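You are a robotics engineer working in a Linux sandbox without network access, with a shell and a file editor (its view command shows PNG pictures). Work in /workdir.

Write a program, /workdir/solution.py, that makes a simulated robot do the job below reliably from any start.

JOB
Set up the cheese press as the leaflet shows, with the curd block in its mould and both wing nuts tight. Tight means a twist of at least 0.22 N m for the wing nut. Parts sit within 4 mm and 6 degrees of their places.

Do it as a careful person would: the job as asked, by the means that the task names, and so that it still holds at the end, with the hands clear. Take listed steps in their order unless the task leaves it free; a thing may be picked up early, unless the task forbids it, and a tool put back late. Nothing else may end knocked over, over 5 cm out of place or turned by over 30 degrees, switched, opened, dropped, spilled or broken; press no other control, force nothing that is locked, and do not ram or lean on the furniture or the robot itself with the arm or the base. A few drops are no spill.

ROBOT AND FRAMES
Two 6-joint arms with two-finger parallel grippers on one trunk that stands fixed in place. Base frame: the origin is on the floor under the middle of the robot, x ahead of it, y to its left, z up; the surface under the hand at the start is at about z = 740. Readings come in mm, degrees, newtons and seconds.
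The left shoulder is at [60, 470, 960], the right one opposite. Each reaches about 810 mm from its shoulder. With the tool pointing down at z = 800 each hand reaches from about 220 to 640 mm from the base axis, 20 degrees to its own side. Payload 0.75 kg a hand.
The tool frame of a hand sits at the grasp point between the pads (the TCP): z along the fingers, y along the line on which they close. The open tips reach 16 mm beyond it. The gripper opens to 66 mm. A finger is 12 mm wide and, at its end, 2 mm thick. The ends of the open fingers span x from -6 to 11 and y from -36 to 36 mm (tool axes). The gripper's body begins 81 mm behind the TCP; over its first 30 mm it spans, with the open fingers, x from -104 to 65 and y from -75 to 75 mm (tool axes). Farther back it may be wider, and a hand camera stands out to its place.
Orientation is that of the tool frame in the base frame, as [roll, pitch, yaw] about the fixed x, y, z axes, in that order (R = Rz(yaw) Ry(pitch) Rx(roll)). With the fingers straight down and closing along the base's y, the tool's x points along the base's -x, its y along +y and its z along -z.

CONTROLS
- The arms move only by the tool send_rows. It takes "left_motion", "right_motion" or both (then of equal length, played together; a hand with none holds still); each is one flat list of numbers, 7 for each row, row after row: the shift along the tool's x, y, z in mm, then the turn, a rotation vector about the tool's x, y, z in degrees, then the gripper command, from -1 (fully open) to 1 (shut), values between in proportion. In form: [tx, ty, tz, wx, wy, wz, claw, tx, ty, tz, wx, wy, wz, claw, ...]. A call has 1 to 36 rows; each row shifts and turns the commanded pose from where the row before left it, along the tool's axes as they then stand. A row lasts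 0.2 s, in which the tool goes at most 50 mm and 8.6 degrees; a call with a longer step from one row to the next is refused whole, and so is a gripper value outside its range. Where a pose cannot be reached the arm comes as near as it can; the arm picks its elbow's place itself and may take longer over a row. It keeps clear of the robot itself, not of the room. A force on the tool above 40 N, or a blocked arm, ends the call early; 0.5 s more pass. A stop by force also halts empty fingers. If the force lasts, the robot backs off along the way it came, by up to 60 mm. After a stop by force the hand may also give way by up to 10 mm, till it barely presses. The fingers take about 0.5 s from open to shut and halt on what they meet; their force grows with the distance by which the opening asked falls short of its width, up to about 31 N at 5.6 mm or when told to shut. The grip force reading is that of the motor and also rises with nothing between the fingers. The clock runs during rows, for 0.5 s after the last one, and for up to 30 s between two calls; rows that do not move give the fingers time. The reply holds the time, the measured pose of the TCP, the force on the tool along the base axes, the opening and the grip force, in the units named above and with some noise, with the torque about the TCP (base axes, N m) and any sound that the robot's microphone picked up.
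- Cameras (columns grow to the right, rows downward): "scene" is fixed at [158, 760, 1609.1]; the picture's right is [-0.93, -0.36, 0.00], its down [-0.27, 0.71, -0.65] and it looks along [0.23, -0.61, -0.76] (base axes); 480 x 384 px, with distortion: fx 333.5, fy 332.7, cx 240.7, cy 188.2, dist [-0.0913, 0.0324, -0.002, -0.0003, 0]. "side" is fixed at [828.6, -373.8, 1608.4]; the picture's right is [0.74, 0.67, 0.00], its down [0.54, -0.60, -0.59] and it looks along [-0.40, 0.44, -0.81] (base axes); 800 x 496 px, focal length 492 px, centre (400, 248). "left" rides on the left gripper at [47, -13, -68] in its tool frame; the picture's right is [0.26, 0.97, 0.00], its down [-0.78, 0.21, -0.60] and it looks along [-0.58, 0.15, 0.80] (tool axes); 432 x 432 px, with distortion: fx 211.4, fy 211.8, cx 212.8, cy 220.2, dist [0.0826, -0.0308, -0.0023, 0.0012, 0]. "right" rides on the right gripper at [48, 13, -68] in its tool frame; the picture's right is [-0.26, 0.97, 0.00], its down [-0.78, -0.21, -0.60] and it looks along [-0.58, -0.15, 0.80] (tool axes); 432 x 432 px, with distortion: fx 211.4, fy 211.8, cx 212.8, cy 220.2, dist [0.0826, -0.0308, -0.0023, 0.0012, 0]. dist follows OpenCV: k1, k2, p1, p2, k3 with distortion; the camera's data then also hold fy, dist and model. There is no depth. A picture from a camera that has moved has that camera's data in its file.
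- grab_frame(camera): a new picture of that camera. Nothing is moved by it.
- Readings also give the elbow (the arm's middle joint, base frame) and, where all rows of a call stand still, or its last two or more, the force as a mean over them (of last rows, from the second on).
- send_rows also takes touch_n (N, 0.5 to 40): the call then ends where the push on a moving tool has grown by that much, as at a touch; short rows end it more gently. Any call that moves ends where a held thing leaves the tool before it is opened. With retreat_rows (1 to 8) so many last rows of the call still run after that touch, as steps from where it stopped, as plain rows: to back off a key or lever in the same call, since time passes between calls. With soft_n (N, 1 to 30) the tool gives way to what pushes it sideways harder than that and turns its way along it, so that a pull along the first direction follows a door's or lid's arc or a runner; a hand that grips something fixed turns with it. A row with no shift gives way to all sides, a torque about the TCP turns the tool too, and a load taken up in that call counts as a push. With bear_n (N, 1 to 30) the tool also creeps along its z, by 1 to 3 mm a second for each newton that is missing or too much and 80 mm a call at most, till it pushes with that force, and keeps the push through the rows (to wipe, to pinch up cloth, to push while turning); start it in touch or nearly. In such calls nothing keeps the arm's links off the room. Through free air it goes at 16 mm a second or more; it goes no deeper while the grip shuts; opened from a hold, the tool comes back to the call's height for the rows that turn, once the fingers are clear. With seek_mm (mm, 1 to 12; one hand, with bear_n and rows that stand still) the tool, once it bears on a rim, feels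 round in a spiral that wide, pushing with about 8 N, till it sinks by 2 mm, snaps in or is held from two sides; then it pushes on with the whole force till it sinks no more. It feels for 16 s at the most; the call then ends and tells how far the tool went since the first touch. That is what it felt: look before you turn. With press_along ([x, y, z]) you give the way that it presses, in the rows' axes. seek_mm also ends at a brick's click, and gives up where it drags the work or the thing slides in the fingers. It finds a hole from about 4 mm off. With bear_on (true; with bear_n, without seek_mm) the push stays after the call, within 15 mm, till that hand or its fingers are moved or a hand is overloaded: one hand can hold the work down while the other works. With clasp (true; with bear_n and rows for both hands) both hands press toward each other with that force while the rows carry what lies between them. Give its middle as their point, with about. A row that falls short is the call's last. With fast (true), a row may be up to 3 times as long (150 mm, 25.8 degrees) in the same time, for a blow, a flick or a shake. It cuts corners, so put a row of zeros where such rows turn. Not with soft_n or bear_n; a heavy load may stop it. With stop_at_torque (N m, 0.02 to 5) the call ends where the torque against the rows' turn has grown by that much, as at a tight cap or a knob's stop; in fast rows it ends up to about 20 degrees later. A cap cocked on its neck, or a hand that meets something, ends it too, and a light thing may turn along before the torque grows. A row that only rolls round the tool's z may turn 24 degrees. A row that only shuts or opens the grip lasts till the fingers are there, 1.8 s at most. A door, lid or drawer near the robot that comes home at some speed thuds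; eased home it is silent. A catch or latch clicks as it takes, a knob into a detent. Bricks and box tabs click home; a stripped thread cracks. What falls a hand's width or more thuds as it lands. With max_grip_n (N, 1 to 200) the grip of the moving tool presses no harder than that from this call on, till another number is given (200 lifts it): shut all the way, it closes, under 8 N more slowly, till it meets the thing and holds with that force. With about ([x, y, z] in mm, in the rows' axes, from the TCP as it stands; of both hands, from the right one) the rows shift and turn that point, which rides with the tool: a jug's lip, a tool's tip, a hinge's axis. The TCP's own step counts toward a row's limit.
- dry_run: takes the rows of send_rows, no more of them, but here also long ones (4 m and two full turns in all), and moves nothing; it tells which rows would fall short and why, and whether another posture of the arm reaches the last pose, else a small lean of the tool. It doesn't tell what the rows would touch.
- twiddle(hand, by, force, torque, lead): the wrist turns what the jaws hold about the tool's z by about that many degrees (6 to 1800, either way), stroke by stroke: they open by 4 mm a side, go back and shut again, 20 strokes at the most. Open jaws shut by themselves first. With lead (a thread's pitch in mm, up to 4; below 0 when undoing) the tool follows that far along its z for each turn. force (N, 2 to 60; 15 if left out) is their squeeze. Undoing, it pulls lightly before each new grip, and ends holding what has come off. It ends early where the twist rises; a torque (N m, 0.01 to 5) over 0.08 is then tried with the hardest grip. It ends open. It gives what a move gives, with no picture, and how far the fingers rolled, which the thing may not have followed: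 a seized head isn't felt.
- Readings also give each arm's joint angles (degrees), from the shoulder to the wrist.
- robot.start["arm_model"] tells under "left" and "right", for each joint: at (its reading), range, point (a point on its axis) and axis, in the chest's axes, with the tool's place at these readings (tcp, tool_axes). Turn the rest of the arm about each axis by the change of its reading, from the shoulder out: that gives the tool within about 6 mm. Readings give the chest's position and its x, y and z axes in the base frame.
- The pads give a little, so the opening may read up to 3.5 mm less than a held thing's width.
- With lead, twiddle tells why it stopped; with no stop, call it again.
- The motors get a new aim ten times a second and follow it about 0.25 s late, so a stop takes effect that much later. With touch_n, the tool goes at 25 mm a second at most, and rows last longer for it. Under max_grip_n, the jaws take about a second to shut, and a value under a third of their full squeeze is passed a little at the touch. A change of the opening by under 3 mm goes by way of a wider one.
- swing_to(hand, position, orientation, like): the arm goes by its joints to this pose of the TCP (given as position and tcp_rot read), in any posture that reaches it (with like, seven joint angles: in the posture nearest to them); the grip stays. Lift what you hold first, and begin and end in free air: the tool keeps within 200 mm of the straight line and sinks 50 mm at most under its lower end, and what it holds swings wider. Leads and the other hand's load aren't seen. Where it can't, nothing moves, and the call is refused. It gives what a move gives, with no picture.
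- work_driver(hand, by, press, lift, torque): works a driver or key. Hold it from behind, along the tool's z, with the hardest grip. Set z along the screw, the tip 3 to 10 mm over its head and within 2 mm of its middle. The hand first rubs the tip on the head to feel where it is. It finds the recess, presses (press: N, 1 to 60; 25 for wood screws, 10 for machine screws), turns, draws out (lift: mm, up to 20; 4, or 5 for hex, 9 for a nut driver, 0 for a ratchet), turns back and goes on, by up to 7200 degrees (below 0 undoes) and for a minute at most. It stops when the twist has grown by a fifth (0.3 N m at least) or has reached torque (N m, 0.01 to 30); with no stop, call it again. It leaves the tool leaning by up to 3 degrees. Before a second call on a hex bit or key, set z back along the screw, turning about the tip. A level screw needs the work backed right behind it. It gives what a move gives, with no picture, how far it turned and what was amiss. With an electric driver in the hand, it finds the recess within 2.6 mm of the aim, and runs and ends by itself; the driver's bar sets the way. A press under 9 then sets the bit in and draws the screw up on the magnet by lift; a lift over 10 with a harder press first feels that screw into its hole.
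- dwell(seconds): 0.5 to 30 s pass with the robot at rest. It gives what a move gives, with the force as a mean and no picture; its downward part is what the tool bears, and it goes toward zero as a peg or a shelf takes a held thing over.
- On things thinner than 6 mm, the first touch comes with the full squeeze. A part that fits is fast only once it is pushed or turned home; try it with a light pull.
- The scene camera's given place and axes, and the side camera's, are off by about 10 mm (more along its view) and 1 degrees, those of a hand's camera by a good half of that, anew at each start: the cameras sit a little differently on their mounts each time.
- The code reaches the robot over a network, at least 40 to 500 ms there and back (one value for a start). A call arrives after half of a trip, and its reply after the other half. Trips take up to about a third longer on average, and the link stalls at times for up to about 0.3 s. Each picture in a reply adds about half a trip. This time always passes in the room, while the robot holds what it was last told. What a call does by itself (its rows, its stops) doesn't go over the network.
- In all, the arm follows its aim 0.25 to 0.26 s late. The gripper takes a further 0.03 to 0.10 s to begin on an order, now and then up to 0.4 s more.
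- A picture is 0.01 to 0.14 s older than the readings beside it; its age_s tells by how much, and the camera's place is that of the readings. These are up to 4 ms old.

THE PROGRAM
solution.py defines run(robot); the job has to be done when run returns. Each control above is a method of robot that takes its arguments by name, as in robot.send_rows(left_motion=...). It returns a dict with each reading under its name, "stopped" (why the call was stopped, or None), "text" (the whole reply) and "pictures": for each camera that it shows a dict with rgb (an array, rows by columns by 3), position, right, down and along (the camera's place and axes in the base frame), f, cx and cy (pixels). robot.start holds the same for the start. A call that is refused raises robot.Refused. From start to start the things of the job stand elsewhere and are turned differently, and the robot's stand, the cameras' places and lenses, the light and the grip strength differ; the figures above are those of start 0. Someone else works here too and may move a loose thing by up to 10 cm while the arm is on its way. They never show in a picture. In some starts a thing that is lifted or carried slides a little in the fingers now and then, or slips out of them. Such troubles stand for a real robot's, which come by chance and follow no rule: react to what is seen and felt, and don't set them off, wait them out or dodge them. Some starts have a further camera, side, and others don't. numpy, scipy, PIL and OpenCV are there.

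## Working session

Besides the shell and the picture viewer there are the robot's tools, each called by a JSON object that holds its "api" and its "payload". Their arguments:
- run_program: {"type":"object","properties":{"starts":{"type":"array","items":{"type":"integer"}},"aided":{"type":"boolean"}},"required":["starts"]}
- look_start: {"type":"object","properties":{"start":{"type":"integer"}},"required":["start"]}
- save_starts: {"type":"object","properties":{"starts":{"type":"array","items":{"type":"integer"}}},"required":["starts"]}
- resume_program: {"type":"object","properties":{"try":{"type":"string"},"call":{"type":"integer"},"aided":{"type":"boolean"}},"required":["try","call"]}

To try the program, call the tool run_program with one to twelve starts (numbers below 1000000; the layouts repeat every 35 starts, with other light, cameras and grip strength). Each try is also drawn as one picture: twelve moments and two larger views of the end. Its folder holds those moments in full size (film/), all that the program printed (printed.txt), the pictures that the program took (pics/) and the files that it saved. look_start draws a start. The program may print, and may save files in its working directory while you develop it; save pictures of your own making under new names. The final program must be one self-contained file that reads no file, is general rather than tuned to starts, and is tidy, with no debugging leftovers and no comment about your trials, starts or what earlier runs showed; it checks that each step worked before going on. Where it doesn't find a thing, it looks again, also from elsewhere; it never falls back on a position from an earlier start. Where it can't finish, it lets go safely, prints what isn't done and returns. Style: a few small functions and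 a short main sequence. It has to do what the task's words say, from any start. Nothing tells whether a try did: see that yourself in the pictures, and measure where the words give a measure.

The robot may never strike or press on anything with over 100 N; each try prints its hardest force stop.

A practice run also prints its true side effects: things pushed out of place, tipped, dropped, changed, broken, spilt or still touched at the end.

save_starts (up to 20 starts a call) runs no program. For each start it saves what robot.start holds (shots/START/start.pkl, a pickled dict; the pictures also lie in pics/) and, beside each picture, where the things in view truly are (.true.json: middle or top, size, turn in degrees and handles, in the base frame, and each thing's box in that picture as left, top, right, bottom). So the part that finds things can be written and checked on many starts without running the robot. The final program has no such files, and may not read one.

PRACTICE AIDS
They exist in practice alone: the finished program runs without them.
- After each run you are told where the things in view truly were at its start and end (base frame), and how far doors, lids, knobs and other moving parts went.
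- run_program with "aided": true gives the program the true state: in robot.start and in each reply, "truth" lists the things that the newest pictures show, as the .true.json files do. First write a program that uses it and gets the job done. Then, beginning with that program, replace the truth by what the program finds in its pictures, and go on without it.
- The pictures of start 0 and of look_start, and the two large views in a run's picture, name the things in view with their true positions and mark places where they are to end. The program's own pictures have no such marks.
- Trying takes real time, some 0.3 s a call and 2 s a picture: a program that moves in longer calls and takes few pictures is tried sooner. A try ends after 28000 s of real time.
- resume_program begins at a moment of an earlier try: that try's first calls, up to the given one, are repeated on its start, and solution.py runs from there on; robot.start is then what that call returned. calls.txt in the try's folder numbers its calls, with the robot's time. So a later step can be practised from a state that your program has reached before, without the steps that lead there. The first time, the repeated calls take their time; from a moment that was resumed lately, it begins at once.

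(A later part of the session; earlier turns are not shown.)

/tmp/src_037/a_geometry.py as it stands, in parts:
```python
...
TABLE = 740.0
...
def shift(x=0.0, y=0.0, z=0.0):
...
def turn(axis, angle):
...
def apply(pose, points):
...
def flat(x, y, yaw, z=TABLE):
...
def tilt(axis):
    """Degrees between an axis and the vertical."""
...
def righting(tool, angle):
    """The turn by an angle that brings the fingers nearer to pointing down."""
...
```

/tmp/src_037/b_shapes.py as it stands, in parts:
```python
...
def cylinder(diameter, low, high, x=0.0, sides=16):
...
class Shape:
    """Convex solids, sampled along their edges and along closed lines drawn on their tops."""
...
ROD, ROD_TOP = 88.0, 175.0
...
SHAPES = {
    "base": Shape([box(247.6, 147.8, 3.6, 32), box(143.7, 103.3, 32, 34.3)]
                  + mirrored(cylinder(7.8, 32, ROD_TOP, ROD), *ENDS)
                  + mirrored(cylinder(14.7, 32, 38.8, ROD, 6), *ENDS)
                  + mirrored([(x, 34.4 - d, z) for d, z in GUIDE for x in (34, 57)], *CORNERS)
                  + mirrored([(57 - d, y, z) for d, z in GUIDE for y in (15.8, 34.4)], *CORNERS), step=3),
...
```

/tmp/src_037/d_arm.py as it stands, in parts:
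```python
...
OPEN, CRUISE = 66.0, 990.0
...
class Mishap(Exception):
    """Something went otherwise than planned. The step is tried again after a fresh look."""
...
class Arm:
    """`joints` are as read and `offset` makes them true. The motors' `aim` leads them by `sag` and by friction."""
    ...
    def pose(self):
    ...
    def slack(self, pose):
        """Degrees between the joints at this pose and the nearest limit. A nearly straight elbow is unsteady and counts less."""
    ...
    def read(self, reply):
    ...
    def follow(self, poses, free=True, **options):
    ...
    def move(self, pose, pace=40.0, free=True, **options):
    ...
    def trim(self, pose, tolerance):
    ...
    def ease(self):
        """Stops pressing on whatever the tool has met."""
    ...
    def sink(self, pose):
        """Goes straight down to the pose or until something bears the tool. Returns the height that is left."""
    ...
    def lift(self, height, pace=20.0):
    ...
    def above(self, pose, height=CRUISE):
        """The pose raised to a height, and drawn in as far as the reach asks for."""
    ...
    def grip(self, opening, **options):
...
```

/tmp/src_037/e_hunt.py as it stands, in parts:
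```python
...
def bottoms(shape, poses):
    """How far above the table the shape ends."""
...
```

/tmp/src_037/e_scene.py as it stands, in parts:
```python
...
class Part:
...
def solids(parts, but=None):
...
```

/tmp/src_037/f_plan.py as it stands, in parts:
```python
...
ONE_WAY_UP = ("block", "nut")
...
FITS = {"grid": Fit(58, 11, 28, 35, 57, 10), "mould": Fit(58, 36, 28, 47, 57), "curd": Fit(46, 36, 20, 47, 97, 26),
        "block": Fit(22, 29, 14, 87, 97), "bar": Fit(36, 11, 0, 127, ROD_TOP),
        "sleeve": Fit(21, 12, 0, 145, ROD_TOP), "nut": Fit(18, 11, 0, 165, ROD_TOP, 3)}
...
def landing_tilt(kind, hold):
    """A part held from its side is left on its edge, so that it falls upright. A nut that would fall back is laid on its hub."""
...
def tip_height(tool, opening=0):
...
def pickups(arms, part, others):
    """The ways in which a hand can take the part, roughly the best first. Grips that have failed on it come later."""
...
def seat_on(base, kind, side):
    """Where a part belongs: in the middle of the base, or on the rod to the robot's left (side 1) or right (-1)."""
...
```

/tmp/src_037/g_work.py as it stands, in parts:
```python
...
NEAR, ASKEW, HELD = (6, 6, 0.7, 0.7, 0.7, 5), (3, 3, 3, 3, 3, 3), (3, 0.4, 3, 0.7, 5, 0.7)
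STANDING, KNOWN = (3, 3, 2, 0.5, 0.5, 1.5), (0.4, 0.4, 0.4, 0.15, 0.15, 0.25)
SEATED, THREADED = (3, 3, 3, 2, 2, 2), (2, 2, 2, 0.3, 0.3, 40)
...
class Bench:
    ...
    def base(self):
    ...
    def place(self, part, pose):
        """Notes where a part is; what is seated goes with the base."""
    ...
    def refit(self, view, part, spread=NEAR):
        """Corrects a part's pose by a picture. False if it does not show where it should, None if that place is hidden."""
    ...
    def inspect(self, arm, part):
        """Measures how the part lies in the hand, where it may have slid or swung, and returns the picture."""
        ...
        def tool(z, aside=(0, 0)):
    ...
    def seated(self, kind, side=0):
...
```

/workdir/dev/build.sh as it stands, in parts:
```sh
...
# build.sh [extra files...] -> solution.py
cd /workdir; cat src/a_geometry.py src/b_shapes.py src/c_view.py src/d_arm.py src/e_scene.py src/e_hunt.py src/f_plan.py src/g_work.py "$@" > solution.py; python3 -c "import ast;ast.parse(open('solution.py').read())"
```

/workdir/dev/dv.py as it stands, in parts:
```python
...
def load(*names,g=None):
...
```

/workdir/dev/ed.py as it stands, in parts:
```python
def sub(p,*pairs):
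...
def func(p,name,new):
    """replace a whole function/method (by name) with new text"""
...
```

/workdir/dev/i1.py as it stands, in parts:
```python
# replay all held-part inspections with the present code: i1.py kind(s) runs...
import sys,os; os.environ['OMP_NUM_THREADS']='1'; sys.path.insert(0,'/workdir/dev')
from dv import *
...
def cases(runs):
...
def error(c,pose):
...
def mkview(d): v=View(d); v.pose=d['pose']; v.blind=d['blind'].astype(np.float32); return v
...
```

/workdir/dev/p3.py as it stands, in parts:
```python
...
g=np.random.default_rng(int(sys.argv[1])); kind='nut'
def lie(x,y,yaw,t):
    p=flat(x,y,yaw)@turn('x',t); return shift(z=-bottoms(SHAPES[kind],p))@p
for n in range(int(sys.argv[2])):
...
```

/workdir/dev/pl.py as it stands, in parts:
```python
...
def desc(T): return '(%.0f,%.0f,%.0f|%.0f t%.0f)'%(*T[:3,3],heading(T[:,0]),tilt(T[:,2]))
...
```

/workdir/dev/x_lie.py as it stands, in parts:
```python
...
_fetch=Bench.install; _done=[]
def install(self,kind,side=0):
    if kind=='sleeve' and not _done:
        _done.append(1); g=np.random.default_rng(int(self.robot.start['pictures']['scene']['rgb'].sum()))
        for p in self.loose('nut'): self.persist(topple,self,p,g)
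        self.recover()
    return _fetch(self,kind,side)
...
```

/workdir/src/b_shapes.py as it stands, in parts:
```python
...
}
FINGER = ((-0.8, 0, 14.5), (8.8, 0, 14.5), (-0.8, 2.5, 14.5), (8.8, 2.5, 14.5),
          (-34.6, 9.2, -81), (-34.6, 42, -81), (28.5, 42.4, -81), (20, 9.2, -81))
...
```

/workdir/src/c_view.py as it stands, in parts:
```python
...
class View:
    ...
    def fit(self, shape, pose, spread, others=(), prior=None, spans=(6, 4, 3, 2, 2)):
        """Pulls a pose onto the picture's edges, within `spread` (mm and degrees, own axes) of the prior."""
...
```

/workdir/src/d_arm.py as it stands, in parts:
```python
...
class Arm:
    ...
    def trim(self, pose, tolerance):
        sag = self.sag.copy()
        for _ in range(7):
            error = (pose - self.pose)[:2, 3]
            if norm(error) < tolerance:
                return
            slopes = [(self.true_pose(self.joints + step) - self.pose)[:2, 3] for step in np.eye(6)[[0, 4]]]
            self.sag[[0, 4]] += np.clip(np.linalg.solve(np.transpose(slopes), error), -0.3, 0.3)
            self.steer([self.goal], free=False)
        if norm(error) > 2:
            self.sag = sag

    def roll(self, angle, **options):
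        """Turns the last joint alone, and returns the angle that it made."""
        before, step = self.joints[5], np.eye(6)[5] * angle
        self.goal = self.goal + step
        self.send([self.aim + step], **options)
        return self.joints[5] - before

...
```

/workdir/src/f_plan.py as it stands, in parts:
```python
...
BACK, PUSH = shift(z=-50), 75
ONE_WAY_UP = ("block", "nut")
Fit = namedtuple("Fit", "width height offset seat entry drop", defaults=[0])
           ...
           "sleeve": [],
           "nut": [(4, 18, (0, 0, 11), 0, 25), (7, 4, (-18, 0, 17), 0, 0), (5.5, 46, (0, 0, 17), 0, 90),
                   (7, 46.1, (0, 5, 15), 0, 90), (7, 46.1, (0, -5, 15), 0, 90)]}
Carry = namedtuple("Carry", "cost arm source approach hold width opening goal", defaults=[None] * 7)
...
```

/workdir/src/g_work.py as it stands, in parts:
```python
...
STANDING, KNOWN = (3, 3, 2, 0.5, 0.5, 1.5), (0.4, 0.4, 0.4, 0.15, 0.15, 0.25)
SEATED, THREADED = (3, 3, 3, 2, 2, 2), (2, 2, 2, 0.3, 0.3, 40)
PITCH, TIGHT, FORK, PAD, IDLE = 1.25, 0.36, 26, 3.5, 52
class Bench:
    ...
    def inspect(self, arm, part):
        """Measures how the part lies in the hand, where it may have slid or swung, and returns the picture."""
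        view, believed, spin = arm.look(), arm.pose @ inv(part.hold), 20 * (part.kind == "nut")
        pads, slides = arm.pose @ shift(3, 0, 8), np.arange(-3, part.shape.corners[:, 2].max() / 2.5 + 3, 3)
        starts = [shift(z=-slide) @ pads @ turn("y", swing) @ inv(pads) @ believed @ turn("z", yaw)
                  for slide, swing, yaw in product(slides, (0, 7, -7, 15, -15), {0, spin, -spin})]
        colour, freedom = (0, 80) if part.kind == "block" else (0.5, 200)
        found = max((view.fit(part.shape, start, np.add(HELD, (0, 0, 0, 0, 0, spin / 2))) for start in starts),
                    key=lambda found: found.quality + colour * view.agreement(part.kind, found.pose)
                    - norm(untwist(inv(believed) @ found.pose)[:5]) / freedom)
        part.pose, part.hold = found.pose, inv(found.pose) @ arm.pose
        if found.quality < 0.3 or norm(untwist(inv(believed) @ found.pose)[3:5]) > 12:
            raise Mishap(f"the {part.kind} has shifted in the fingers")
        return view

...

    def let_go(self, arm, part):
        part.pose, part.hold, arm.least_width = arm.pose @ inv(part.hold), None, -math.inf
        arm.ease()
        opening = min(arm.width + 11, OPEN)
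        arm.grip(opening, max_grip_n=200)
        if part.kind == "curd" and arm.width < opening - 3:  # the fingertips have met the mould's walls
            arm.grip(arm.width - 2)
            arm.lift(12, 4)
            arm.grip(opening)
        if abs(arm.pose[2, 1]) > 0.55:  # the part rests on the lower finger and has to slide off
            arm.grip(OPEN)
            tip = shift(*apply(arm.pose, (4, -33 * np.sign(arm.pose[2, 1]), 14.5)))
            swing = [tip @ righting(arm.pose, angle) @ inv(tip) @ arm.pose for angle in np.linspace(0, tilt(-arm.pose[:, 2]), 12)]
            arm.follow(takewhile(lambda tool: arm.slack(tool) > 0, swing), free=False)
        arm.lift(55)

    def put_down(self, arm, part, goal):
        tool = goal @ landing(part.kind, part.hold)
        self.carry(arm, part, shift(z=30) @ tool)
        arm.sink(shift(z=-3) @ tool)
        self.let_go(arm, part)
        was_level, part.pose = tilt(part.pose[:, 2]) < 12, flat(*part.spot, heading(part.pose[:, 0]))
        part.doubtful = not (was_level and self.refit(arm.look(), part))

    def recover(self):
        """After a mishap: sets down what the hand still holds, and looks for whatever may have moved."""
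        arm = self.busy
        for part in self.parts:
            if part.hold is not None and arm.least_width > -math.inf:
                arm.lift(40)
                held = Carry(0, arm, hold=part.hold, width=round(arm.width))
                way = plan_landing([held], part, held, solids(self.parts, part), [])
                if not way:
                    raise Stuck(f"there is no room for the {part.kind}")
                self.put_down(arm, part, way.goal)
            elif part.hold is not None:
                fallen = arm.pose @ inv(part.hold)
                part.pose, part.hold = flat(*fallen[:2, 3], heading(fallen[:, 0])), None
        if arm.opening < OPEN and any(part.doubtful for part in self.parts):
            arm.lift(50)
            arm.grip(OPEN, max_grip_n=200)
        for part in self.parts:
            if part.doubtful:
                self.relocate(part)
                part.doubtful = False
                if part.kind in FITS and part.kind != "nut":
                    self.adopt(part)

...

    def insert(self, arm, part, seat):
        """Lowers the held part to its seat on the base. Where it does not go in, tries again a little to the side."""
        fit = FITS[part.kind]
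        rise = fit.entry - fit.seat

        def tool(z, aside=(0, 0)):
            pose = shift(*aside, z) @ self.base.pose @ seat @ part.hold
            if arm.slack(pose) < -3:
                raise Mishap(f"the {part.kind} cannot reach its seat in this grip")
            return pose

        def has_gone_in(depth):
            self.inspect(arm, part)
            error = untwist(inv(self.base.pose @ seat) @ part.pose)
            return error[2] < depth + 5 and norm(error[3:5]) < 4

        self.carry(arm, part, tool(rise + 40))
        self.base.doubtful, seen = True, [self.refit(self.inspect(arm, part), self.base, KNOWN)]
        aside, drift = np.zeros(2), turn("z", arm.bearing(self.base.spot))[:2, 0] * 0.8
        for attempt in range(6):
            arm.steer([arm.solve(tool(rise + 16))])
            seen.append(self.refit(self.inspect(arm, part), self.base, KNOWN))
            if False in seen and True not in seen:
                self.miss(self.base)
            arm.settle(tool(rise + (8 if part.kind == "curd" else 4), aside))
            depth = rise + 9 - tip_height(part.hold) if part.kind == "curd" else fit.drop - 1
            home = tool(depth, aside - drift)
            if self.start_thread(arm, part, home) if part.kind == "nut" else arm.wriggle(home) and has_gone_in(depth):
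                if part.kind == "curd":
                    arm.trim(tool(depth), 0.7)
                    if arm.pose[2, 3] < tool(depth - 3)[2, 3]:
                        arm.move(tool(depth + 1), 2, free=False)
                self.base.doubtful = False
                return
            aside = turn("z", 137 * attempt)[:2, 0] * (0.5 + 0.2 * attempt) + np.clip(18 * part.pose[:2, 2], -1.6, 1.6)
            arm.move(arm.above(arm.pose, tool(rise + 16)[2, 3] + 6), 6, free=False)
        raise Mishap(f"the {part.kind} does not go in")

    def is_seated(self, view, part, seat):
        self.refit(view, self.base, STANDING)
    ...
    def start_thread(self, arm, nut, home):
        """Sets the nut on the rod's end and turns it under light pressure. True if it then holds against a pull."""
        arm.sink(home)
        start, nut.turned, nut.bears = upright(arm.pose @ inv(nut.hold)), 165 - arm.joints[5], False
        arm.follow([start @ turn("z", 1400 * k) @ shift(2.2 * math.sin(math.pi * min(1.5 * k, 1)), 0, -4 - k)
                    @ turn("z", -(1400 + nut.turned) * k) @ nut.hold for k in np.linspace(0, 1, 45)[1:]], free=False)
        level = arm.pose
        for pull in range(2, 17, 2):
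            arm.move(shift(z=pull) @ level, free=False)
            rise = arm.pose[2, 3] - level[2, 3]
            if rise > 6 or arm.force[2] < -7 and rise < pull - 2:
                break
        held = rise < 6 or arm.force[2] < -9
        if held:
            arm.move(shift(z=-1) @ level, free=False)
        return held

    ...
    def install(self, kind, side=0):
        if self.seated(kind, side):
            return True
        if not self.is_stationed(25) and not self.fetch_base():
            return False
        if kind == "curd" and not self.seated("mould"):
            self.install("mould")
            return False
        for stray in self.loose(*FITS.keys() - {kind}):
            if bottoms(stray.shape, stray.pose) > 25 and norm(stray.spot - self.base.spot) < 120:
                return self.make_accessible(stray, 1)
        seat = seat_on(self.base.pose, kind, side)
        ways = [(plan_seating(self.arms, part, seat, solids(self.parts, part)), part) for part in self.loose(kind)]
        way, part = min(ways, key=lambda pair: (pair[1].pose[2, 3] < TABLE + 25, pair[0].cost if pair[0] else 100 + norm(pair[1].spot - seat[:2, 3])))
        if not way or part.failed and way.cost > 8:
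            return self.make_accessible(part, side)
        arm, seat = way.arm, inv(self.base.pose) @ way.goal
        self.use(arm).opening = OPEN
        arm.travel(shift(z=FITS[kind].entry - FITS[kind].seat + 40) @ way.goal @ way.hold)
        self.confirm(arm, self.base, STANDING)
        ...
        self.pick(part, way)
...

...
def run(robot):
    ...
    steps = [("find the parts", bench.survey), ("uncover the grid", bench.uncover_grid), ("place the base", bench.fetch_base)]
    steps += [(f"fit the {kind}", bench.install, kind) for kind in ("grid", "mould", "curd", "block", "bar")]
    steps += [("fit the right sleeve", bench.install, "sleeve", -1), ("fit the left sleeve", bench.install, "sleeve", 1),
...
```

```bash
cd /workdir; python3 - <<'E'
import sys; sys.path.insert(0,'/workdir/dev')
from ed import *
sub('d_arm','''                return
            slopes = [''','''                return
            if self.pose[2, 3] < pose[2, 3] - 1:  # each small move shakes the arm down as long as it is led that way
                self.way[1:3] = 0
            slopes = [''',
'''    def roll(self''','''    def hover(self, pose):
        """Gets the tool plumb with the pose and not much lower."""
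        for _ in range(3):
            self.trim(pose, 0.7)
            if self.pose[2, 3] > pose[2, 3] - 4:
                return
            self.move(shift(z=2) @ pose, 2)

    def roll(self''')
sub('b_shapes','FINGER = (','''STUDS = {"sleeve": Shape([cylinder(7.8, 145, ROD_TOP)], step=1.5),
         "nut": Shape([cylinder(7.8, 165, ROD_TOP), cylinder(21.1, 145, 165, sides=24)], step=1.5)}
FINGER = (''')
sub('f_plan','ONE_WAY_UP = ("block", "nut")','STACK, ONE_WAY_UP = ("grid", "mould", "curd", "block", "bar"), ("block", "nut")')
func('g_work','let_go','''
    def let_go(self, arm, part):
        part.pose, part.hold, arm.least_width = arm.pose @ inv(part.hold), None, -math.inf
        opening = min(arm.width + 11, OPEN)
        arm.grip(opening, max_grip_n=200)
        if part.kind == "curd" and arm.width < opening - 3:
            self.free_fingers(arm, opening)
            self.distrust(part)
            raise Mishap("the fingertips have met the mould")
        if abs(arm.pose[2, 1]) > 0.55:  # the part rests on the lower finger and has to slide off
            arm.grip(OPEN)
            tip = shift(*apply(arm.pose, (4, -33 * np.sign(arm.pose[2, 1]), 14.5)))
            swing = [tip @ righting(arm.pose, angle) @ inv(tip) @ arm.pose for angle in np.linspace(0, tilt(-arm.pose[:, 2]), 12)]
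            arm.follow(takewhile(lambda tool: arm.slack(tool) > 0, swing), free=False)
        arm.lift(55)

    def free_fingers(self, arm, opening):
        """Rises by steps with the fingers drawn in, until they can open."""
        for _ in range(5):
            arm.grip(36, max_grip_n=12)
            arm.lift(10, 4)
            arm.grip(opening, max_grip_n=200)
            if arm.width > opening - 3:
                return

    def distrust(self, part):
        """The part of the stack that comes before this one is looked for afresh."""
        if part.kind in STACK[1:] and (below := self.seated(STACK[STACK.index(part.kind) - 1])):
            below.seat, below.doubtful = None, True
''')
sub('g_work','''        arm.sink(shift(z=-3) @ tool)
''','''        arm.sink(shift(z=-3) @ tool)
        arm.ease()
''',
'if part.kind in FITS and part.kind != "nut":','if part.kind in FITS and part.kind != "nut" and not self.lacking(part.kind):',
'''        self.base.doubtful, seen = True, [self.refit(self.inspect(arm, part), self.base, KNOWN)]
''','''        self.base.doubtful, seen = True, [self.sight_base(self.inspect(arm, part), part, seat)]
''',
'seen.append(self.refit(self.inspect(arm, part), self.base, KNOWN))','seen.append(self.sight_base(self.inspect(arm, part), part, seat))',
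'(8 if part.kind == "curd" else 4)','{"curd": 8, "nut": 5.5}.get(part.kind, 4)',
'''                    arm.trim(tool(depth), 0.7)
                    if arm.pose[2, 3] < tool(depth - 3)[2, 3]:
                        arm.move(tool(depth + 1), 2, free=False)
''','''                    arm.hover(tool(depth))
                else:
                    arm.ease()
''',
'''            arm.move(arm.above(arm.pose, tool(rise + 16)[2, 3] + 6), 6, free=False)
''','''            arm.move(arm.above(arm.pose, tool(rise + 16)[2, 3] + 6), 6, free=False)
            seen = []
        self.distrust(part)
''',
'''    def insert(self''','''    def sight_base(self, view, part, seat):
        """Like refit, in a picture past the held part. If that is to go on a rod, the rod's end tells most."""
        seen, rod = self.refit(view, self.base, KNOWN), self.base.pose @ shift(seat[0, 3])
        if part.kind in STUDS:
            found = max((view.fit(STUDS[part.kind], rod @ shift(x, y), ALONG_TABLE, solids([part]), spans=(4, 3, 2, 2))
                         for x, y in product((0, 4, -4), repeat=2)), key=lambda found: found.quality - norm((found.pose - rod)[:2, 3]) / 50)
            if found.quality > 0.6:
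                self.place(self.base, shift(*(found.pose - rod)[:2, 3]) @ self.base.pose)
                return True
        return seen

    def insert(self''',
'SEATED, THREADED = (3, 3, 3, 2, 2, 2), (2, 2, 2, 0.3, 0.3, 40)','SEATED, THREADED, ALONG_TABLE = (3, 3, 3, 2, 2, 2), (2, 2, 2, 0.3, 0.3, 40), (2, 2, 0.3, 0.01, 0.01, 0.01)',
'''        arm.sink(home)
        start''','''        if norm((home - arm.pose)[:2, 3]) > 3.5 or arm.sink(home) < 2:
            return False
        start''',
'''        if kind == "curd" and not self.seated("mould"):
            self.install("mould")
''','''        if below := self.lacking(kind):
            self.install(below)
''',
'''    def install(self''','''    def lacking(self, kind):
        """The first part of the stack that has to be seated before this one and is not."""
        return next((below for below in takewhile(kind.__ne__, STACK) if not self.seated(below)), None)

    def install(self''',
'for kind in ("grid", "mould", "curd", "block", "bar")]','for kind in STACK]',
'found = max((view.fit(part.shape, start, np.add(HELD, (0, 0, 0, 0, 0, spin / 2))) for start in starts),',
'found = max((view.fit(part.shape, start, np.add(HELD, (0, 0, 0, 0, 0, spin / 2)), others) for start in starts),',
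'''        colour, freedom = (0, 80)''','''        others = [(other.shape, other.pose) for other in self.parts if other.kind == "mould" and other.seat is not None and part.kind in STACK]
        colour, freedom = (0, 80)''')
E
python3 dev/i1.py block,curd 035 036 037 2>&1 | cut -c1-140
```

```text
block 58 rms old [1.34 0.65 1.83 1.52] new [1.   0.55 1.25 1.49] q [0.22 0.38 0.5 ]
   035_70 339 [-0.1 -0.2  1.9  1.6] [-0.4  0.2  0.7  3.1] q0.61 
   035_82 327 [-2.1  0.  -3.3  0.1] [-2.   0.1 -2.9  0.2] q0.34 
   035_82 329 [-2.5 -0.5 -3.7 -0.6] [-2.4 -0.5 -3.7 -0.6] q0.36 
   036_83 280 [ 0.2 -0.3  3.4  0.8] [ 0.2 -0.3  3.4  0.8] q0.42 
   036_83 290 [-2.3 -0.1  2.3  3.2] [-1.6  0.1  1.1  0.8] q0.55 
   036_87 472 [0.6 0.4 0.1 0. ] [1.6 0.1 0.8 4.2] q0.53 
   037_23 277 [0.3 0.6 2.7 3.9] [0.3 0.5 2.6 3.9] q0.67 
   037_24 517 [-1.2  1.5 -1.8  6.4] [-0.9  0.8  0.3  0.4] q0.59 
   037_24 520 [-2.2  1.2 -5.  -4.7] [-0.3  0.2  0.3  1.2] q0.54 
   037_24 534 [-6.2  1.8 -7.9 -0.1] [-0.8  0.5  2.   4.4] q0.52 
   037_28 303 [-1.7  0.9 -4.7 -1.5] [-1.6  0.9 -4.6 -1.5] q0.22 MISHAP
curd 63 rms old [1.67 0.46 0.76 1.05] new [1.66 0.45 0.75 1.07] q [0.35 0.44 0.58]
   035_70 237 [ 3.4 -0.3 -0.5 -0.1] [ 3.4 -0.3 -0.5 -0.1] q0.55 
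   035_70 249 [ 3.3 -0.  -0.3  0.4] [ 3.3 -0.  -0.2  0.4] q0.53 MISHAP
   035_72 252 [-0.7  0.9  1.4  0.6] [-0.7  0.9  1.2  0.9] q0.43 MISHAP
   035_89 289 [-4.5 -0.3  0.2 -0.4] [-4.5 -0.3  0.2 -0.4] q0.61 
   035_89 291 [-4.3 -0.7 -0.  -0.1] [-4.3 -0.7 -0.  -0.1] q0.62 
   035_89 300 [-3.3 -0.1  0.4 -0.8] [-3.2 -0.1  0.4 -0.8] q0.64 
   036_88 268 [ 1.5  0.3 -0.5 -1.8] [ 1.5  0.4 -0.5 -1.9] q0.60 MISHAP
   036_88 312 [ 3.   0.6 -0.8 -0.2] [ 3.   0.5 -0.9 -0.3] q0.69 
   037_23 234 [ 0.1 -0.3 -2.1  4.1] [ 0.1 -0.3 -2.1  4.1] q0.35 
   037_30 189 [-0.3  0.2  1.2 -3.3] [-0.3  0.3  1.2 -3.3] q0.66 
```

```bash
cd /workdir; python3 - <<'E'
import sys; sys.path.insert(0,'/workdir/dev')
from ed import *
sub('g_work',', others) for start in starts),',') for start in starts),',
'''        others = [(other.shape, other.pose) for other in self.parts if other.kind == "mould" and other.seat is not None and part.kind in STACK]
''','')
E
cat > dev/r2.py <<'E'
# does a local fit of the mould beat the base fit?
import sys,os; os.environ['OMP_NUM_THREADS']='1'; sys.path.insert(0,'/workdir/dev')
exec(open('/workdir/dev/i1.py').read().split("if __name__")[0])
C=[s for s in cases(['034','035','036','037']) if s[0]['kind'] in ('curd','block')]
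def job(i):
    out=[]
    for j,c in enumerate(C[i][:3]):
        v=mkview(c['view']); base=c['base']; k=c['kind']; e=error(c,c['old'])
        seat=seat_on(base,'mould',0); em=error(dict(c,kind='mould'),seat)
        if e is None or em is None: continue
        oth=[(SHAPES[k],c['old'])]+[(SHAPES['curd'],seat)]*(k=='block')
        F=[v.fit(SHAPES['mould'],seat@shift(x,y),(2,2,.3,.01,.01,1),oth,spans=(4,3,2,2)) for x,y in product((0,3,-3),repeat=2)]
        f=max(F,key=lambda f:f.quality-norm((f.pose-seat)[:2,3])/50); d=(inv(seat)@f.pose)[:3,3]
        out.append((c['r'],c['n'],k,j,e[:2],e[:2]-d[:2],e[:2]-d[:2]-em[:2],-em[:2],e[2],f.quality,f.share))
    return out
from multiprocessing import Pool
R=sum(Pool(2).map(job,range(len(C))),[])
for k in ('curd','block'):
  for j in (0,1,2):
    X=[x for x in R if x[2]==k and x[3]==j]; rms=lambda i:np.sqrt(np.mean([x[i]**2 for x in X],0))
    print(k,j,len(X),'old',rms(4),'new vs base',rms(5),'new vs mould',rms(6),'mould off',rms(7),'q',np.percentile([x[9] for x in X],(0,10,50)),'sh',np.percentile([x[10] for x in X],(0,10,50)))
    for x in X:
        if max(norm(x[4]),norm(x[5]))>3: print('   ',x[0],x[1],x[4].round(1),x[5].round(1),x[6].round(1),'z%.1f q%.2f sh%.2f'%x[8:])
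E
python3 dev/r2.py
```

```text
curd 0 21 old [1.78 0.52] new vs base [1.83 1.18] new vs mould [2.07 1.03] mould off [1.09 0.9 ] q [0.   0.   0.64] sh [0.   0.   0.16]
    035_70 289 [ 2.4 -0.5] [ 2.8 -2.5] [ 1.2 -1.4] z-0.5 q0.66 sh0.29
    035_89 289 [-4.5 -0.3] [-5.4 -1.5] [-6.8 -1.7] z0.2 q0.45 sh0.31
curd 1 21 old [1.6  0.42] new vs base [1.76 1.39] new vs mould [1.91 1.3 ] mould off [1.09 0.9 ] q [0.   0.   0.52] sh [0.   0.   0.19]
    035_70 237 [ 3.4 -0.3] [ 1.4 -1.7] [ 2.  -0.9] z-0.5 q0.49 sh0.34
    035_72 243 [-1.8  0. ] [-3.9 -2.4] [-4.1 -1. ] z0.6 q0.76 sh0.10
    035_89 291 [-4.3 -0.7] [-4.9 -3.3] [-6.3 -3.5] z-0.0 q0.43 sh0.38
    036_88 312 [3.  0.6] [ 0.5 -1.2] [-1.1  0. ] z-0.8 q0.41 sh0.07
curd 2 21 old [1.63 0.44] new vs base [2.88 2.34] new vs mould [2.73 2.39] mould off [1.39 0.82] q [0.26 0.3  0.53] sh [0.03 0.05 0.2 ]
    035_70 249 [ 3.3 -0. ] [7.4 2.8] [4.9 4.6] z-0.3 q0.57 sh0.26
    035_70 297 [ 2.3 -1. ] [ 2.6 -2.2] [ 1. -1.] z-0.2 q0.56 sh0.29
    035_72 303 [-1.5  0.2] [-1.2  4.6] [-0.5  4. ] z-0.6 q0.56 sh0.20
    035_82 293 [-0.3 -0.1] [-3.5 -0. ] [-2.1  0.2] z-0.2 q0.29 sh0.20
    035_89 300 [-3.3 -0.1] [-0.1 -3. ] [-0.1 -3. ] z0.4 q0.57 sh0.29
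    036_83 242 [-0.7  0.2] [ 2.  -2.6] [ 1.3 -1.9] z-0.4 q0.37 sh0.11
    036_86 469 [-1.2 -0.2] [-4.2 -3.5] [-5.8 -2.3] z-0.2 q0.54 sh0.05
    036_88 319 [2.5 0.2] [5.9 1.6] [4.3 2.7] z-0.0 q0.30 sh0.22
    036_92 324 [0.9 0.4] [ 0.9 -3.1] [ 0.3 -3.9] z1.2 q0.54 sh0.04
    037_24 339 [-0.6  0.1] [-3.5 -3.8] [-4.3 -3.2] z-1.3 q0.53 sh0.12
    037_28 284 [-1.5  1. ] [-4.6 -2.5] [-4.6 -2.5] z-0.6 q0.75 sh0.06
block 0 22 old [1.03 0.59] new vs base [1.1  0.75] new vs mould [100.61  55.66] mould off [101.36  55.74] q [0.  0.  0.8] sh [0.   0.   0.24]
    037_30 233 [-0.   0.3] [-3.5  0.4] [ 471.9 -261. ] z1.7 q0.62 sh0.11
block 1 16 old [1.14 0.61] new vs base [1.77 1.59] new vs mould [117.94  64.25] mould off [118.86  65.37] q [0.   0.49 0.69] sh [0.   0.05 0.11]
    037_25 254 [-0.1  0.1] [-3.1 -0.9] [-3.9 -0.2] z-0.8 q0.81 sh0.05
    037_27 287 [-0.6  0.7] [-3.9  1.9] [-4.6  2.5] z-0.2 q0.67 sh0.08
    037_28 336 [-1.5  0.2] [-0.3  3.2] [-1.1  3.8] z-0.4 q0.67 sh0.28
    037_30 235 [0.1 0.9] [-3.7  4.5] [ 471.7 -257. ] z-0.1 q0.54 sh0.08
block 2 16 old [0.97 0.61] new vs base [1.76 0.82] new vs mould [117.9   65.18] mould off [118.86  65.37] q [0.37 0.49 0.74] sh [0.09 0.21 0.31]
    035_70 339 [-0.1 -0.2] [ 3.1 -2.3] [ 2.9 -0.9] z1.9 q0.77 sh0.19
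    035_72 333 [-0.2 -0.5] [-3.5  0.8] [-2.7  0.1] z0.4 q0.73 sh0.23
    037_30 242 [-0.6  0.4] [-3.8  0.7] [ 471.6 -260.7] z-0.0 q0.43 sh0.25
```

```bash
cd /workdir; cat > dev/r3.py <<'E'
import sys,os; os.environ['OMP_NUM_THREADS']='1'; sys.path.insert(0,'/workdir/dev')
exec(open('/workdir/dev/i1.py').read().split("if __name__")[0])
C=cases(['034','035','036','037'])
for k in ('grid','mould','curd','block','bar','sleeve','nut'):
    X=[(c['r'],c['n'],error(c,c['believed']),error(c,c['old'])) for c in (s[0] for s in C if s[0]['kind']==k) if error(c,c['old']) is not None]
    print(k,len(X),'before: mean',np.mean([x[2] for x in X],0),'sd',np.std([x[2] for x in X],0),'after: mean',np.mean([x[3] for x in X],0),'sd',np.std([x[3] for x in X],0))
    if k=='curd':
        for x in X: print('  ',x[0],x[1],x[2].round(1),x[3].round(1))
E
python3 dev/r3.py; python3 dev/vm.py 035_89:289,300 035_70:237,289 037_28:274,284 036_88:312 037_25:227 -s
```

```text
grid 20 before: mean [-0.39  0.21 -1.29 -0.64] sd [0.7  0.44 0.95 1.53] after: mean [-0.42  0.03 -1.09  0.04] sd [0.44 0.45 0.46 0.49]
mould 19 before: mean [-0.14  0.26 -0.06 -0.08] sd [1.2  0.39 1.24 0.52] after: mean [-0.27  0.1   0.03  0.16] sd [0.73 0.38 0.31 0.66]
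curd 21 before: mean [-1.1   0.05 -2.12 -1.22] sd [1.84 0.46 1.96 1.1 ] after: mean [-0.5   0.12 -0.43 -0.49] sd [1.71 0.5  0.69 1.33]
   035_70 235 [ 2.2 -0.2 -3.6 -0.5] [ 2.7  0.3 -1.2 -0.3]
   035_70 289 [ 2.9 -0.4 -2.7 -0.3] [ 2.4 -0.5 -0.5 -0.5]
   035_72 241 [-1.9 -0.3 -1.8 -0.1] [-1.2 -0.3 -0.2 -0.7]
   035_72 287 [-0.2 -0.2 -1.6 -0.7] [-1.5 -0.5 -1.2 -0.4]
   035_74 178 [-1.1 -0.  -2.4 -0.7] [ 0.3  0.4 -0.3 -0.5]
   035_77 354 [ 0.7 -0.1 -2.2 -2.5] [-0.6 -0.1  0.1 -2.7]
   035_82 277 [-1.1 -0.4 -1.5 -1.7] [-0.8 -0.6 -0.6 -0.9]
   035_89 289 [-2.7  0.  -0.2 -0. ] [-4.5 -0.3  0.2 -0.4]
   036_83 231 [-1.2 -0.4 -0.9 -1.5] [-0.2 -0.2 -0.3 -0.7]
   036_86 456 [-0.1 -0.9 -0.6 -2.7] [-0.8 -0.7 -0.8  0.2]
   036_87 413 [-3.4  0.4 -2.2 -0.4] [-1.3  0.6 -0.2 -0.1]
   036_88 254 [ 0.7 -0.  -1.3 -0.6] [ 1.6  0.  -0.4 -0.5]
   036_88 310 [-0.1  0.6 -0.6 -0.4] [ 2.5  0.7 -0.1 -0.5]
   036_91 302 [-1.   0.8 -2.4  0. ] [-0.2  1.  -0.8  0.3]
   036_92 313 [-3.8  0.5 -1.9 -1.1] [-2.2  0.4  0.3 -0.7]
   037_23 234 [-1.8 -0.2 -9.1 -2. ] [ 0.1 -0.3 -2.1  4.1]
   037_24 322 [-5.2  0.7 -5.1 -0.6] [-2.7  0.5 -1.6 -0.1]
   037_25 214 [-1.   0.3 -2.4 -1.7] [-1.2  0.3 -0.3 -1.3]
   037_27 243 [-2.1  0.3 -0.4 -3.7] [-1.5  0.5 -0.3 -1.1]
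   037_28 272 [-0.6  0.9 -2.  -0.9] [-1.1  0.9  0.1  0.1]
   037_30 189 [-2.1 -0.3  0.4 -3.6] [-0.3  0.2  1.2 -3.3]
block 22 before: mean [-0.54  0.31  0.51 -0.43] sd [0.94 0.51 0.71 0.5 ] after: mean [-0.66  0.29  0.01 -0.02] sd [0.8  0.51 1.53 0.76]
bar 19 before: mean [-0.6   0.15  0.5  -9.36] sd [ 1.26  0.44  2.3  40.19] after: mean [-0.51  0.1  -0.19 -9.17] sd [ 1.22  0.46  0.57 40.23]
sleeve 34 before: mean [-0.04  0.47  0.17 -0.16] sd [0.54 1.41 1.53 0.52] after: mean [-0.12  0.67  0.69  0.49] sd [0.51 1.44 0.95 0.87]
nut 37 before: mean [ 0.33  0.19 -1.43 -0.2 ] sd [1.55 1.77 0.96 0.64] after: mean [0.31 0.12 0.53 1.28] sd [1.41 1.81 0.93 1.99]
```

View /workdir/view/a.png

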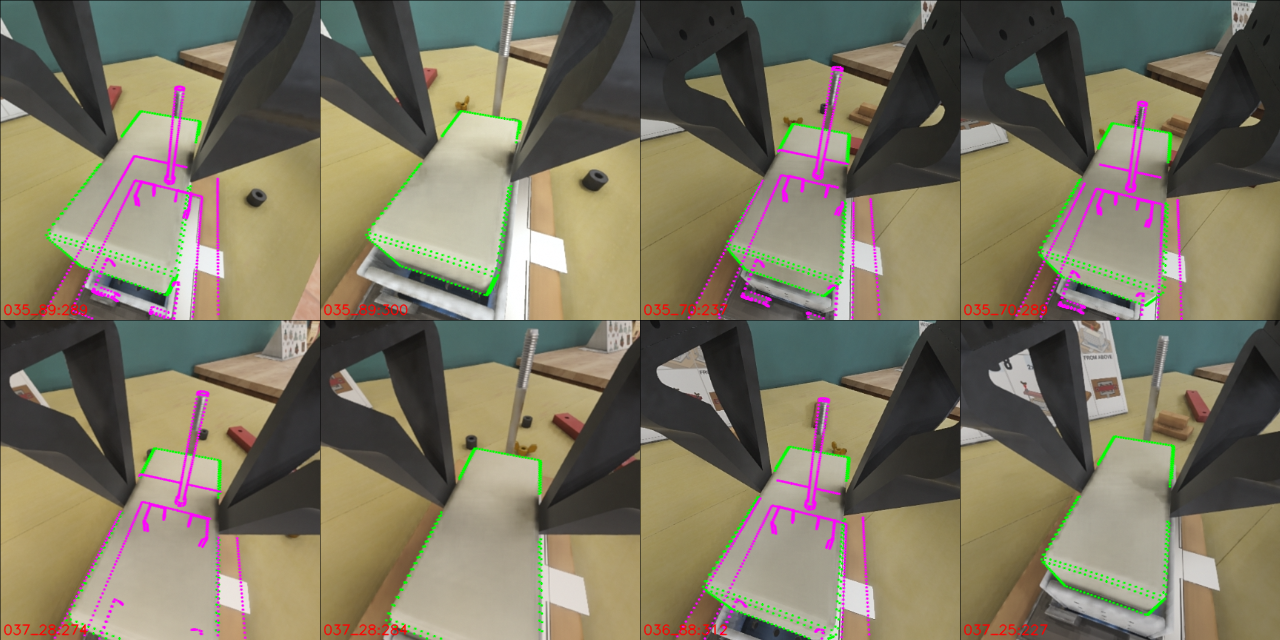

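```bash
cd /workdir; cat dev/pl.py; awk '$1>=760' runs/037_start24/trace.txt | grep -E "pick|push|at nut|!!|TOPPLE|put_down" | cut -c1-170 | head -60
```

```text
# offline planner harness on drop events
import sys; sys.path.insert(0,'/workdir/dev')
from ev import *
import ev
load('a_geometry','b_shapes','c_view','d_arm','e_scene','e_hunt','f_plan','g_work',g=globals())
def desc(T): return '(%.0f,%.0f,%.0f|%.0f t%.0f)'%(*T[:3,3],heading(T[:,0]),tilt(T[:,2]))
def bench(r,e):
    d=f'/workdir/runs/{r.split("_")[0]}_start{r.split("_")[1]}/'
    f=max((f for f in glob.glob(d+'state_*.pkl') if int(f.split('_')[-1][:-4])<e['views'][0]),key=lambda f:int(f.split('_')[-1][:-4]))
    A,P,i=pickle.load(open(f,'rb')); b=Bench.__new__(Bench); b.arms=[]
    for x in A: a=Arm.__new__(Arm); vars(a).update(x); b.arms.append(a)
    b.parts=[Part(k,p) for k,p,s in e['known']]
    for p,(k,_,s) in zip(b.parts,e['known']):
        if s: p.seat=inv(b.base.pose)@p.pose
    part=Part(e['kind'],e['pose']); b.parts.append(part); return b,part
def all_events(*runs):
    for f in sorted(sum((glob.glob(f'/workdir/runs/{r}*/events.pkl') for r in runs),[])):
        r=f.split('/')[-2].replace('_start','_')
        for i,e in enumerate(events(r)): yield r,i,e
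 768   put_down
 794    at nut(319,-284,749|-152 t90) [313.1 -273.5 748.9] {((512.0, -362.0, 749.0), -39.0, 90), ((313.0, -275.0, 749.0), -154.0, 90)}
 794   pick nut(319,-284,749|-152 t90) R90 c29.6 ->(330,-280,740|-145 t0)
 811    !! Mishap the nut was not caught 
 825    at nut(342,-276,749|119 t90) [331.8 -281.9 748.9] {((512.0, -362.0, 749.0), -39.0, 90), ((332.0, -284.0, 749.0), -62.0, 90)}
 825   pick nut(342,-276,749|119 t90) R90 c33.8 ->(360,-310,740|-152 t0)
 836   put_down
 861    at nut(360,-305,753|-136 t60) [352.4 -297.8 747.5] {((352.0, -300.0, 748.0), -137.0, 119), ((512.0, -362.0, 749.0), -39.0, 90)}
 861   pick nut(360,-305,753|-136 t60) R70 c14.2 ->(420,-310,740|-156 t0)
 883    !! Mishap the nut was not caught 
 897    at nut(395,-322,753|136 t60) [388.3 -329.4 747.5] {((512.0, -362.0, 749.0), -39.0, 90), ((387.0, -332.0, 748.0), -45.0, 119)}
 897   pick nut(395,-322,753|136 t60) R80 c18.7 ->(420,-310,740|24 t0)
 910   put_down
 937    at nut(425,-312,740|-156 t0) [424.7 -312.2 751.7] {((512.0, -362.0, 749.0), -39.0, 90), ((424.0, -316.0, 752.0), -157.0, 0)}
 939   pick nut(425,-312,740|-156 t0) R0 c0.3 ->(391,-118,904|-173 t1)
 952    !! Mishap the base does not show where it was 
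 953   put_down
 972   pick nut(451,-219,740|32 t0) R0 c0.3 ->(390,-118,906|-174 t0)
1047   pick nut(507,-366,749|141 t90) R90 c30.0 ->(480,-340,740|-28 t0)
1062    !! Mishap the nut was not caught 
1094    at nut(518,-364,749|143 t90) [524.6 -355.1 748.9] {((523.0, -360.0, 749.0), -37.0, 90), ((393.0, -123.0, 917.0), 107.0, 0)}
1094   pick nut(518,-364,749|143 t90) R90 c34.2 ->(420,-400,740|-169 t0)
1113    !! Mishap the nut was not caught 
1127    at nut(509,-365,749|172 t90) [511.0 -353.8 748.9] {((393.0, -123.0, 917.0), 107.0, 0), ((509.0, -358.0, 749.0), -8.0, 90)}
1127   pick nut(509,-365,749|172 t90) R90 c38.0 ->(510,-340,740|-119 t0)
1137    !! Mishap the nut was not caught 
1151    at nut(520,-404,749|18 t90) [523.8 -414.9 748.9] {((521.0, -420.0, 749.0), -164.0, 90), ((393.0, -123.0, 917.0), 107.0, 0)}
1151   push nut(520,-404,749|18 t90)
1178    at nut(480,-388,749|43 t90) [488.0 -396.9 748.9] {((393.0, -123.0, 917.0), 107.0, 0), ((486.0, -402.0, 749.0), -139.0, 90)}
1178   pick nut(480,-388,749|43 t90) R90 c29.6 ->(480,-430,740|-175 t0)
1194    !! Mishap the nut was not caught 
1208    at nut(476,-388,749|12 t90) [478.2 -399.6 748.9] {((393.0, -123.0, 917.0), 107.0, 0), ((476.0, -404.0, 749.0), -169.0, 90)}
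1208   pick nut(476,-388,749|12 t90) R90 c34.1 ->(510,-370,740|-167 t0)
1215    !! Mishap the fingers do not get round the nut 
1229    at nut(476,-388,749|12 t90) [478.6 -399.7 748.9] {((393.0, -123.0, 917.0), 107.0, 0), ((476.0, -404.0, 749.0), -169.0, 90)}
1229   pick nut(476,-388,749|12 t90) R90 c38.3 ->(450,-340,740|-117 t0)
1236    !! Mishap the fingers do not get round the nut 
1250    at nut(476,-388,749|12 t90) [478.3 -399.7 748.9] {((393.0, -123.0, 917.0), 107.0, 0), ((476.0, -404.0, 749.0), -169.0, 90)}
1250   push nut(476,-388,749|12 t90)
1278    at nut(423,-372,749|17 t90) [426.6 -383.0 748.9] {((393.0, -123.0, 917.0), 107.0, 0), ((424.0, -386.0, 749.0), -164.0, 90)}
1278   pick nut(423,-372,749|17 t90) R90 c32.5 ->(480,-340,740|-163 t0)
1280    !! Mishap the nut is too far for this grip 
1280   push nut(423,-372,747|-161 t88)
1422    at nut(427,-338,749|-94 t90) [438.5 -339.3 748.9] {((437.0, -343.0, 749.0), -95.0, 90), ((393.0, -123.0, 917.0), 107.0, 0)}
1422   pick nut(427,-338,749|-94 t90) R90 c29.8 ->(450,-310,740|-158 t0)
1436    !! Mishap the nut was not caught 
1486    at nut(424,-340,749|-108 t90) [434.9 -343.5 748.9] {((393.0, -123.0, 917.0), 107.0, 0), ((433.0, -348.0, 749.0), -109.0, 90)}
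1486   pick nut(424,-340,749|-108 t90) R90 c34.1 ->(450,-310,740|-68 t0)
1494    !! Mishap the fingers do not get round the nut 
1544    at nut(424,-340,749|-109 t90) [435.0 -343.7 748.9] {((393.0, -123.0, 917.0), 107.0, 0), ((433.0, -348.0, 749.0), -109.0, 90)}
1544   pick nut(424,-340,749|-109 t90) R90 c37.8 ->(360,-310,740|28 t0)
1560    !! Mishap the nut was not caught 
1560   !! Stuck the nut was not caught 
```

```bash
cd /workdir; cat > dev/p4.py <<'E'
exec(open('/workdir/dev/pl.py').read())
r='037_start24'
A,P,i=pickle.load(open(sorted(glob.glob(f'/workdir/runs/{r}/state_*.pkl'),key=lambda s:int(s.split('_')[-1][:-4]))[-1],'rb')); b=Bench.__new__(Bench); b.arms=[]
for x in A: a=Arm.__new__(Arm); vars(a).update(x); b.arms.append(a)
H=[]
with open(f'/workdir/runs/{r}/hunts.seq','rb') as f:
    while f.peek(1): H.append(pickle.load(f))
for h in H:
    if h['kind']=='nut' and h['views'][-1] in (794,825,1094,1178):
        p=Part('nut',h['found'][0][1]); others=[(SHAPES[k],T) for k,T,s in h['known']]
        print(h['views'][-1],desc(p.pose),p.pose[2,:3].round(2),'bottom %.1f'%bottoms(p.shape,p.pose))
        W=sorted(islice(pickups(b.arms,p,others),60),key=lambda w:w.cost)
        for w in W[:4]+[w for w in W if w.width>40][:3]: print('   ',w.arm.side[0],'c%.1f w%.1f hold%.0f lean%.0f tip%.1f land%.0f'%(w.cost,w.width,tilt(-w.hold[:,2]),tilt(-(w.source@w.hold)[:,2]),tip_height(w.source@w.hold,w.opening)-TABLE,landing_tilt('nut',w.hold)),w.hold[:3,3].round(1))
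E
python3 dev/p4.py; python3 dev/p3.py 1 6
```

```text
794 (319,-284,749|-152 t90) [ 0.31  0.95 -0.  ] bottom 0.0
    r c28.8 w46.1 hold90 lean18 tip-2.0 land88 [ -0. -13.  18.]
    r c28.8 w46.1 hold90 lean18 tip-2.0 land88 [-0. 13. 18.]
    r c28.8 w46.1 hold90 lean18 tip-2.0 land88 [ 0. 13. 12.]
    r c28.8 w46.1 hold90 lean18 tip-2.0 land88 [  0. -13.  12.]
    r c28.8 w46.1 hold90 lean18 tip-2.0 land88 [ -0. -13.  18.]
    r c28.8 w46.1 hold90 lean18 tip-2.0 land88 [-0. 13. 18.]
    r c28.8 w46.1 hold90 lean18 tip-2.0 land88 [ 0. 13. 12.]
825 (342,-276,749|119 t90) [ 0.31 -0.95 -0.  ] bottom 0.0
    r c28.8 w46.1 hold90 lean18 tip-2.0 land88 [ -0. -13.  18.]
    r c28.8 w46.1 hold90 lean18 tip-2.0 land88 [-0. 13. 18.]
    r c28.8 w46.1 hold90 lean18 tip-2.0 land88 [ 0. 13. 12.]
    r c28.8 w46.1 hold90 lean18 tip-2.0 land88 [  0. -13.  12.]
    r c28.8 w46.1 hold90 lean18 tip-2.0 land88 [ -0. -13.  18.]
    r c28.8 w46.1 hold90 lean18 tip-2.0 land88 [-0. 13. 18.]
    r c28.8 w46.1 hold90 lean18 tip-2.0 land88 [ 0. 13. 12.]
1094 (518,-364,749|143 t90) [-0.31  0.95 -0.  ] bottom 0.0
    r c28.8 w46.1 hold90 lean18 tip-2.0 land88 [ -0. -13.  18.]
    r c28.8 w46.1 hold90 lean18 tip-2.0 land88 [-0. 13. 18.]
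    r c29.6 w46.1 hold90 lean18 tip-2.0 land88 [ 0. 13. 12.]
    r c29.6 w46.1 hold90 lean18 tip-2.0 land88 [  0. -13.  12.]
    r c28.8 w46.1 hold90 lean18 tip-2.0 land88 [ -0. -13.  18.]
    r c28.8 w46.1 hold90 lean18 tip-2.0 land88 [-0. 13. 18.]
    r c29.6 w46.1 hold90 lean18 tip-2.0 land88 [ 0. 13. 12.]
1178 (480,-388,749|43 t90) [0.31 0.95 0.  ] bottom 0.0
    r c28.8 w46.1 hold90 lean18 tip-2.0 land88 [ 0. 13. 12.]
    r c28.8 w46.1 hold90 lean18 tip-2.0 land88 [  0. -13.  12.]
    r c28.8 w46.1 hold90 lean18 tip-2.0 land88 [ -0. -13.  18.]
    r c28.8 w46.1 hold90 lean18 tip-2.0 land88 [-0. 13. 18.]
    r c28.8 w46.1 hold90 lean18 tip-2.0 land88 [ 0. 13. 12.]
    r c28.8 w46.1 hold90 lean18 tip-2.0 land88 [  0. -13.  12.]
    r c28.8 w46.1 hold90 lean18 tip-2.0 land88 [ -0. -13.  18.]
(414,405,753|52 t120) gap30 | l c16 w46.1 hold80 lean40 tip2.8 ->25 1s
(297,-214,749|-90 t90) gap39 | r c11 w46.0 hold70 lean20 tip0.7 ->25 1s
(495,37,753|100 t120) gap56 | l c34 w46.1 hold140 lean20 tip2.9 ->95 (450,200,749|145 t90) | l c11 w46.0 hold45 lean45 tip1.5 ->0 1s
(281,423,749|-174 t90) gap99 | l c11 w46.0 hold45 lean45 tip1.5 ->0 0s
(457,249,749|-139 t90) gap99 | l c10 w46.0 hold45 lean45 tip1.5 ->0 0s
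(569,-414,753|-170 t120) gap99 | r c14 w46.1 hold70 lean50 tip1.6 ->25 0s
```

```bash
cd /workdir; python3 - <<'E'
import sys; sys.path.insert(0,'/workdir/dev')
from ed import *
sub('f_plan','''(5.5, 46, (0, 0, 17), 0, 90),
                   (7, 46.1''','''(5.5, 46, (0, 0, 17), 0, 90), (5.5, 45, (0, 0, 17), 0, 72),
                   (7, 46.1''')
sub('/workdir/dev/p3.py',"p=flat(x,y,yaw)@turn('x',t);","p=flat(x,y,yaw)@turn('x',t)@turn('z',g.choice((18,-18))*(t==90));")
E
python3 dev/p4.py | grep -A2 bottom; python3 dev/p3.py 1 12
```

```text
794 (319,-284,749|-152 t90) [ 0.31  0.95 -0.  ] bottom 0.0
    r c9.0 w45.0 hold50 lean40 tip1.4 land0 [-1.3 -4.  24.4]
    r c9.2 w45.0 hold60 lean30 tip1.3 land5 [-1.7 -5.2 23.6]
--
825 (342,-276,749|119 t90) [ 0.31 -0.95 -0.  ] bottom 0.0
    r c13.5 w45.0 hold80 lean10 tip1.8 land25 [-2.3  7.  21.3]
    r c19.0 w45.0 hold80 lean10 tip1.4 land88 [ 2.6 -8.  15.4]
--
1094 (518,-364,749|143 t90) [-0.31  0.95 -0.  ] bottom 0.0
    r c9.8 w45.0 hold70 lean20 tip1.4 land15 [-2.   6.2 22.6]
    r c10.1 w45.0 hold60 lean30 tip1.3 land5 [-1.7  5.2 23.6]
--
1178 (480,-388,749|43 t90) [0.31 0.95 0.  ] bottom 0.0
    r c8.8 w45.0 hold45 lean45 tip1.5 land0 [-1.1 -3.4 24.8]
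    r c8.8 w45.0 hold50 lean40 tip1.4 land0 [-1.3 -4.  24.4]
(414,405,753|52 t120) gap30 | l c16 w46.1 hold80 lean40 tip2.8 ->25 1s
(429,-425,753|-89 t120) gap99 | r c26 w46.1 hold110 lean10 tip2.9 ->88 (450,-400,749|-35 t90) | r c11 w46.0 hold45 lean45 tip1.5 ->0 1s
(345,260,749|109 t90) gap99 | l c10 w45.0 hold45 lean45 tip1.7 ->0 1s
(505,-198,749|175 t90) gap53 | r c12 w45.0 hold70 lean20 tip0.9 ->25 1s
(585,202,753|-165 t120) gap59 | l c15 w46.1 hold70 lean50 tip1.6 ->25 0s
(281,423,749|-174 t90) gap99 | l c11 w45.0 hold45 lean45 tip1.7 ->0 0s
(457,249,753|-139 t120) gap99 | l c15 w46.1 hold70 lean50 tip1.6 ->25 0s
(464,317,753|-147 t120) gap41 | l c15 w46.1 hold70 lean50 tip1.6 ->25 0s
(539,9,753|-176 t120) gap82 | l c15 w46.1 hold70 lean50 tip1.6 ->25 0s
(276,288,753|-114 t120) gap99 | l c28 w46.1 hold120 lean0 tip3.8 ->88 (270,200,749|-52 t90) | l c21 w46.0 hold90 lean0 tip2.3 ->88 (330,230,749|-177 t90) | l c10 w46.0 hold45 lean45 tip1.5 ->0 2s
(293,272,749|69 t90) gap99 | l c10 w45.0 hold45 lean45 tip1.7 ->0 1s
(545,325,749|-44 t90) gap41 | l c11 w45.0 hold45 lean45 tip1.7 ->0 1s
```

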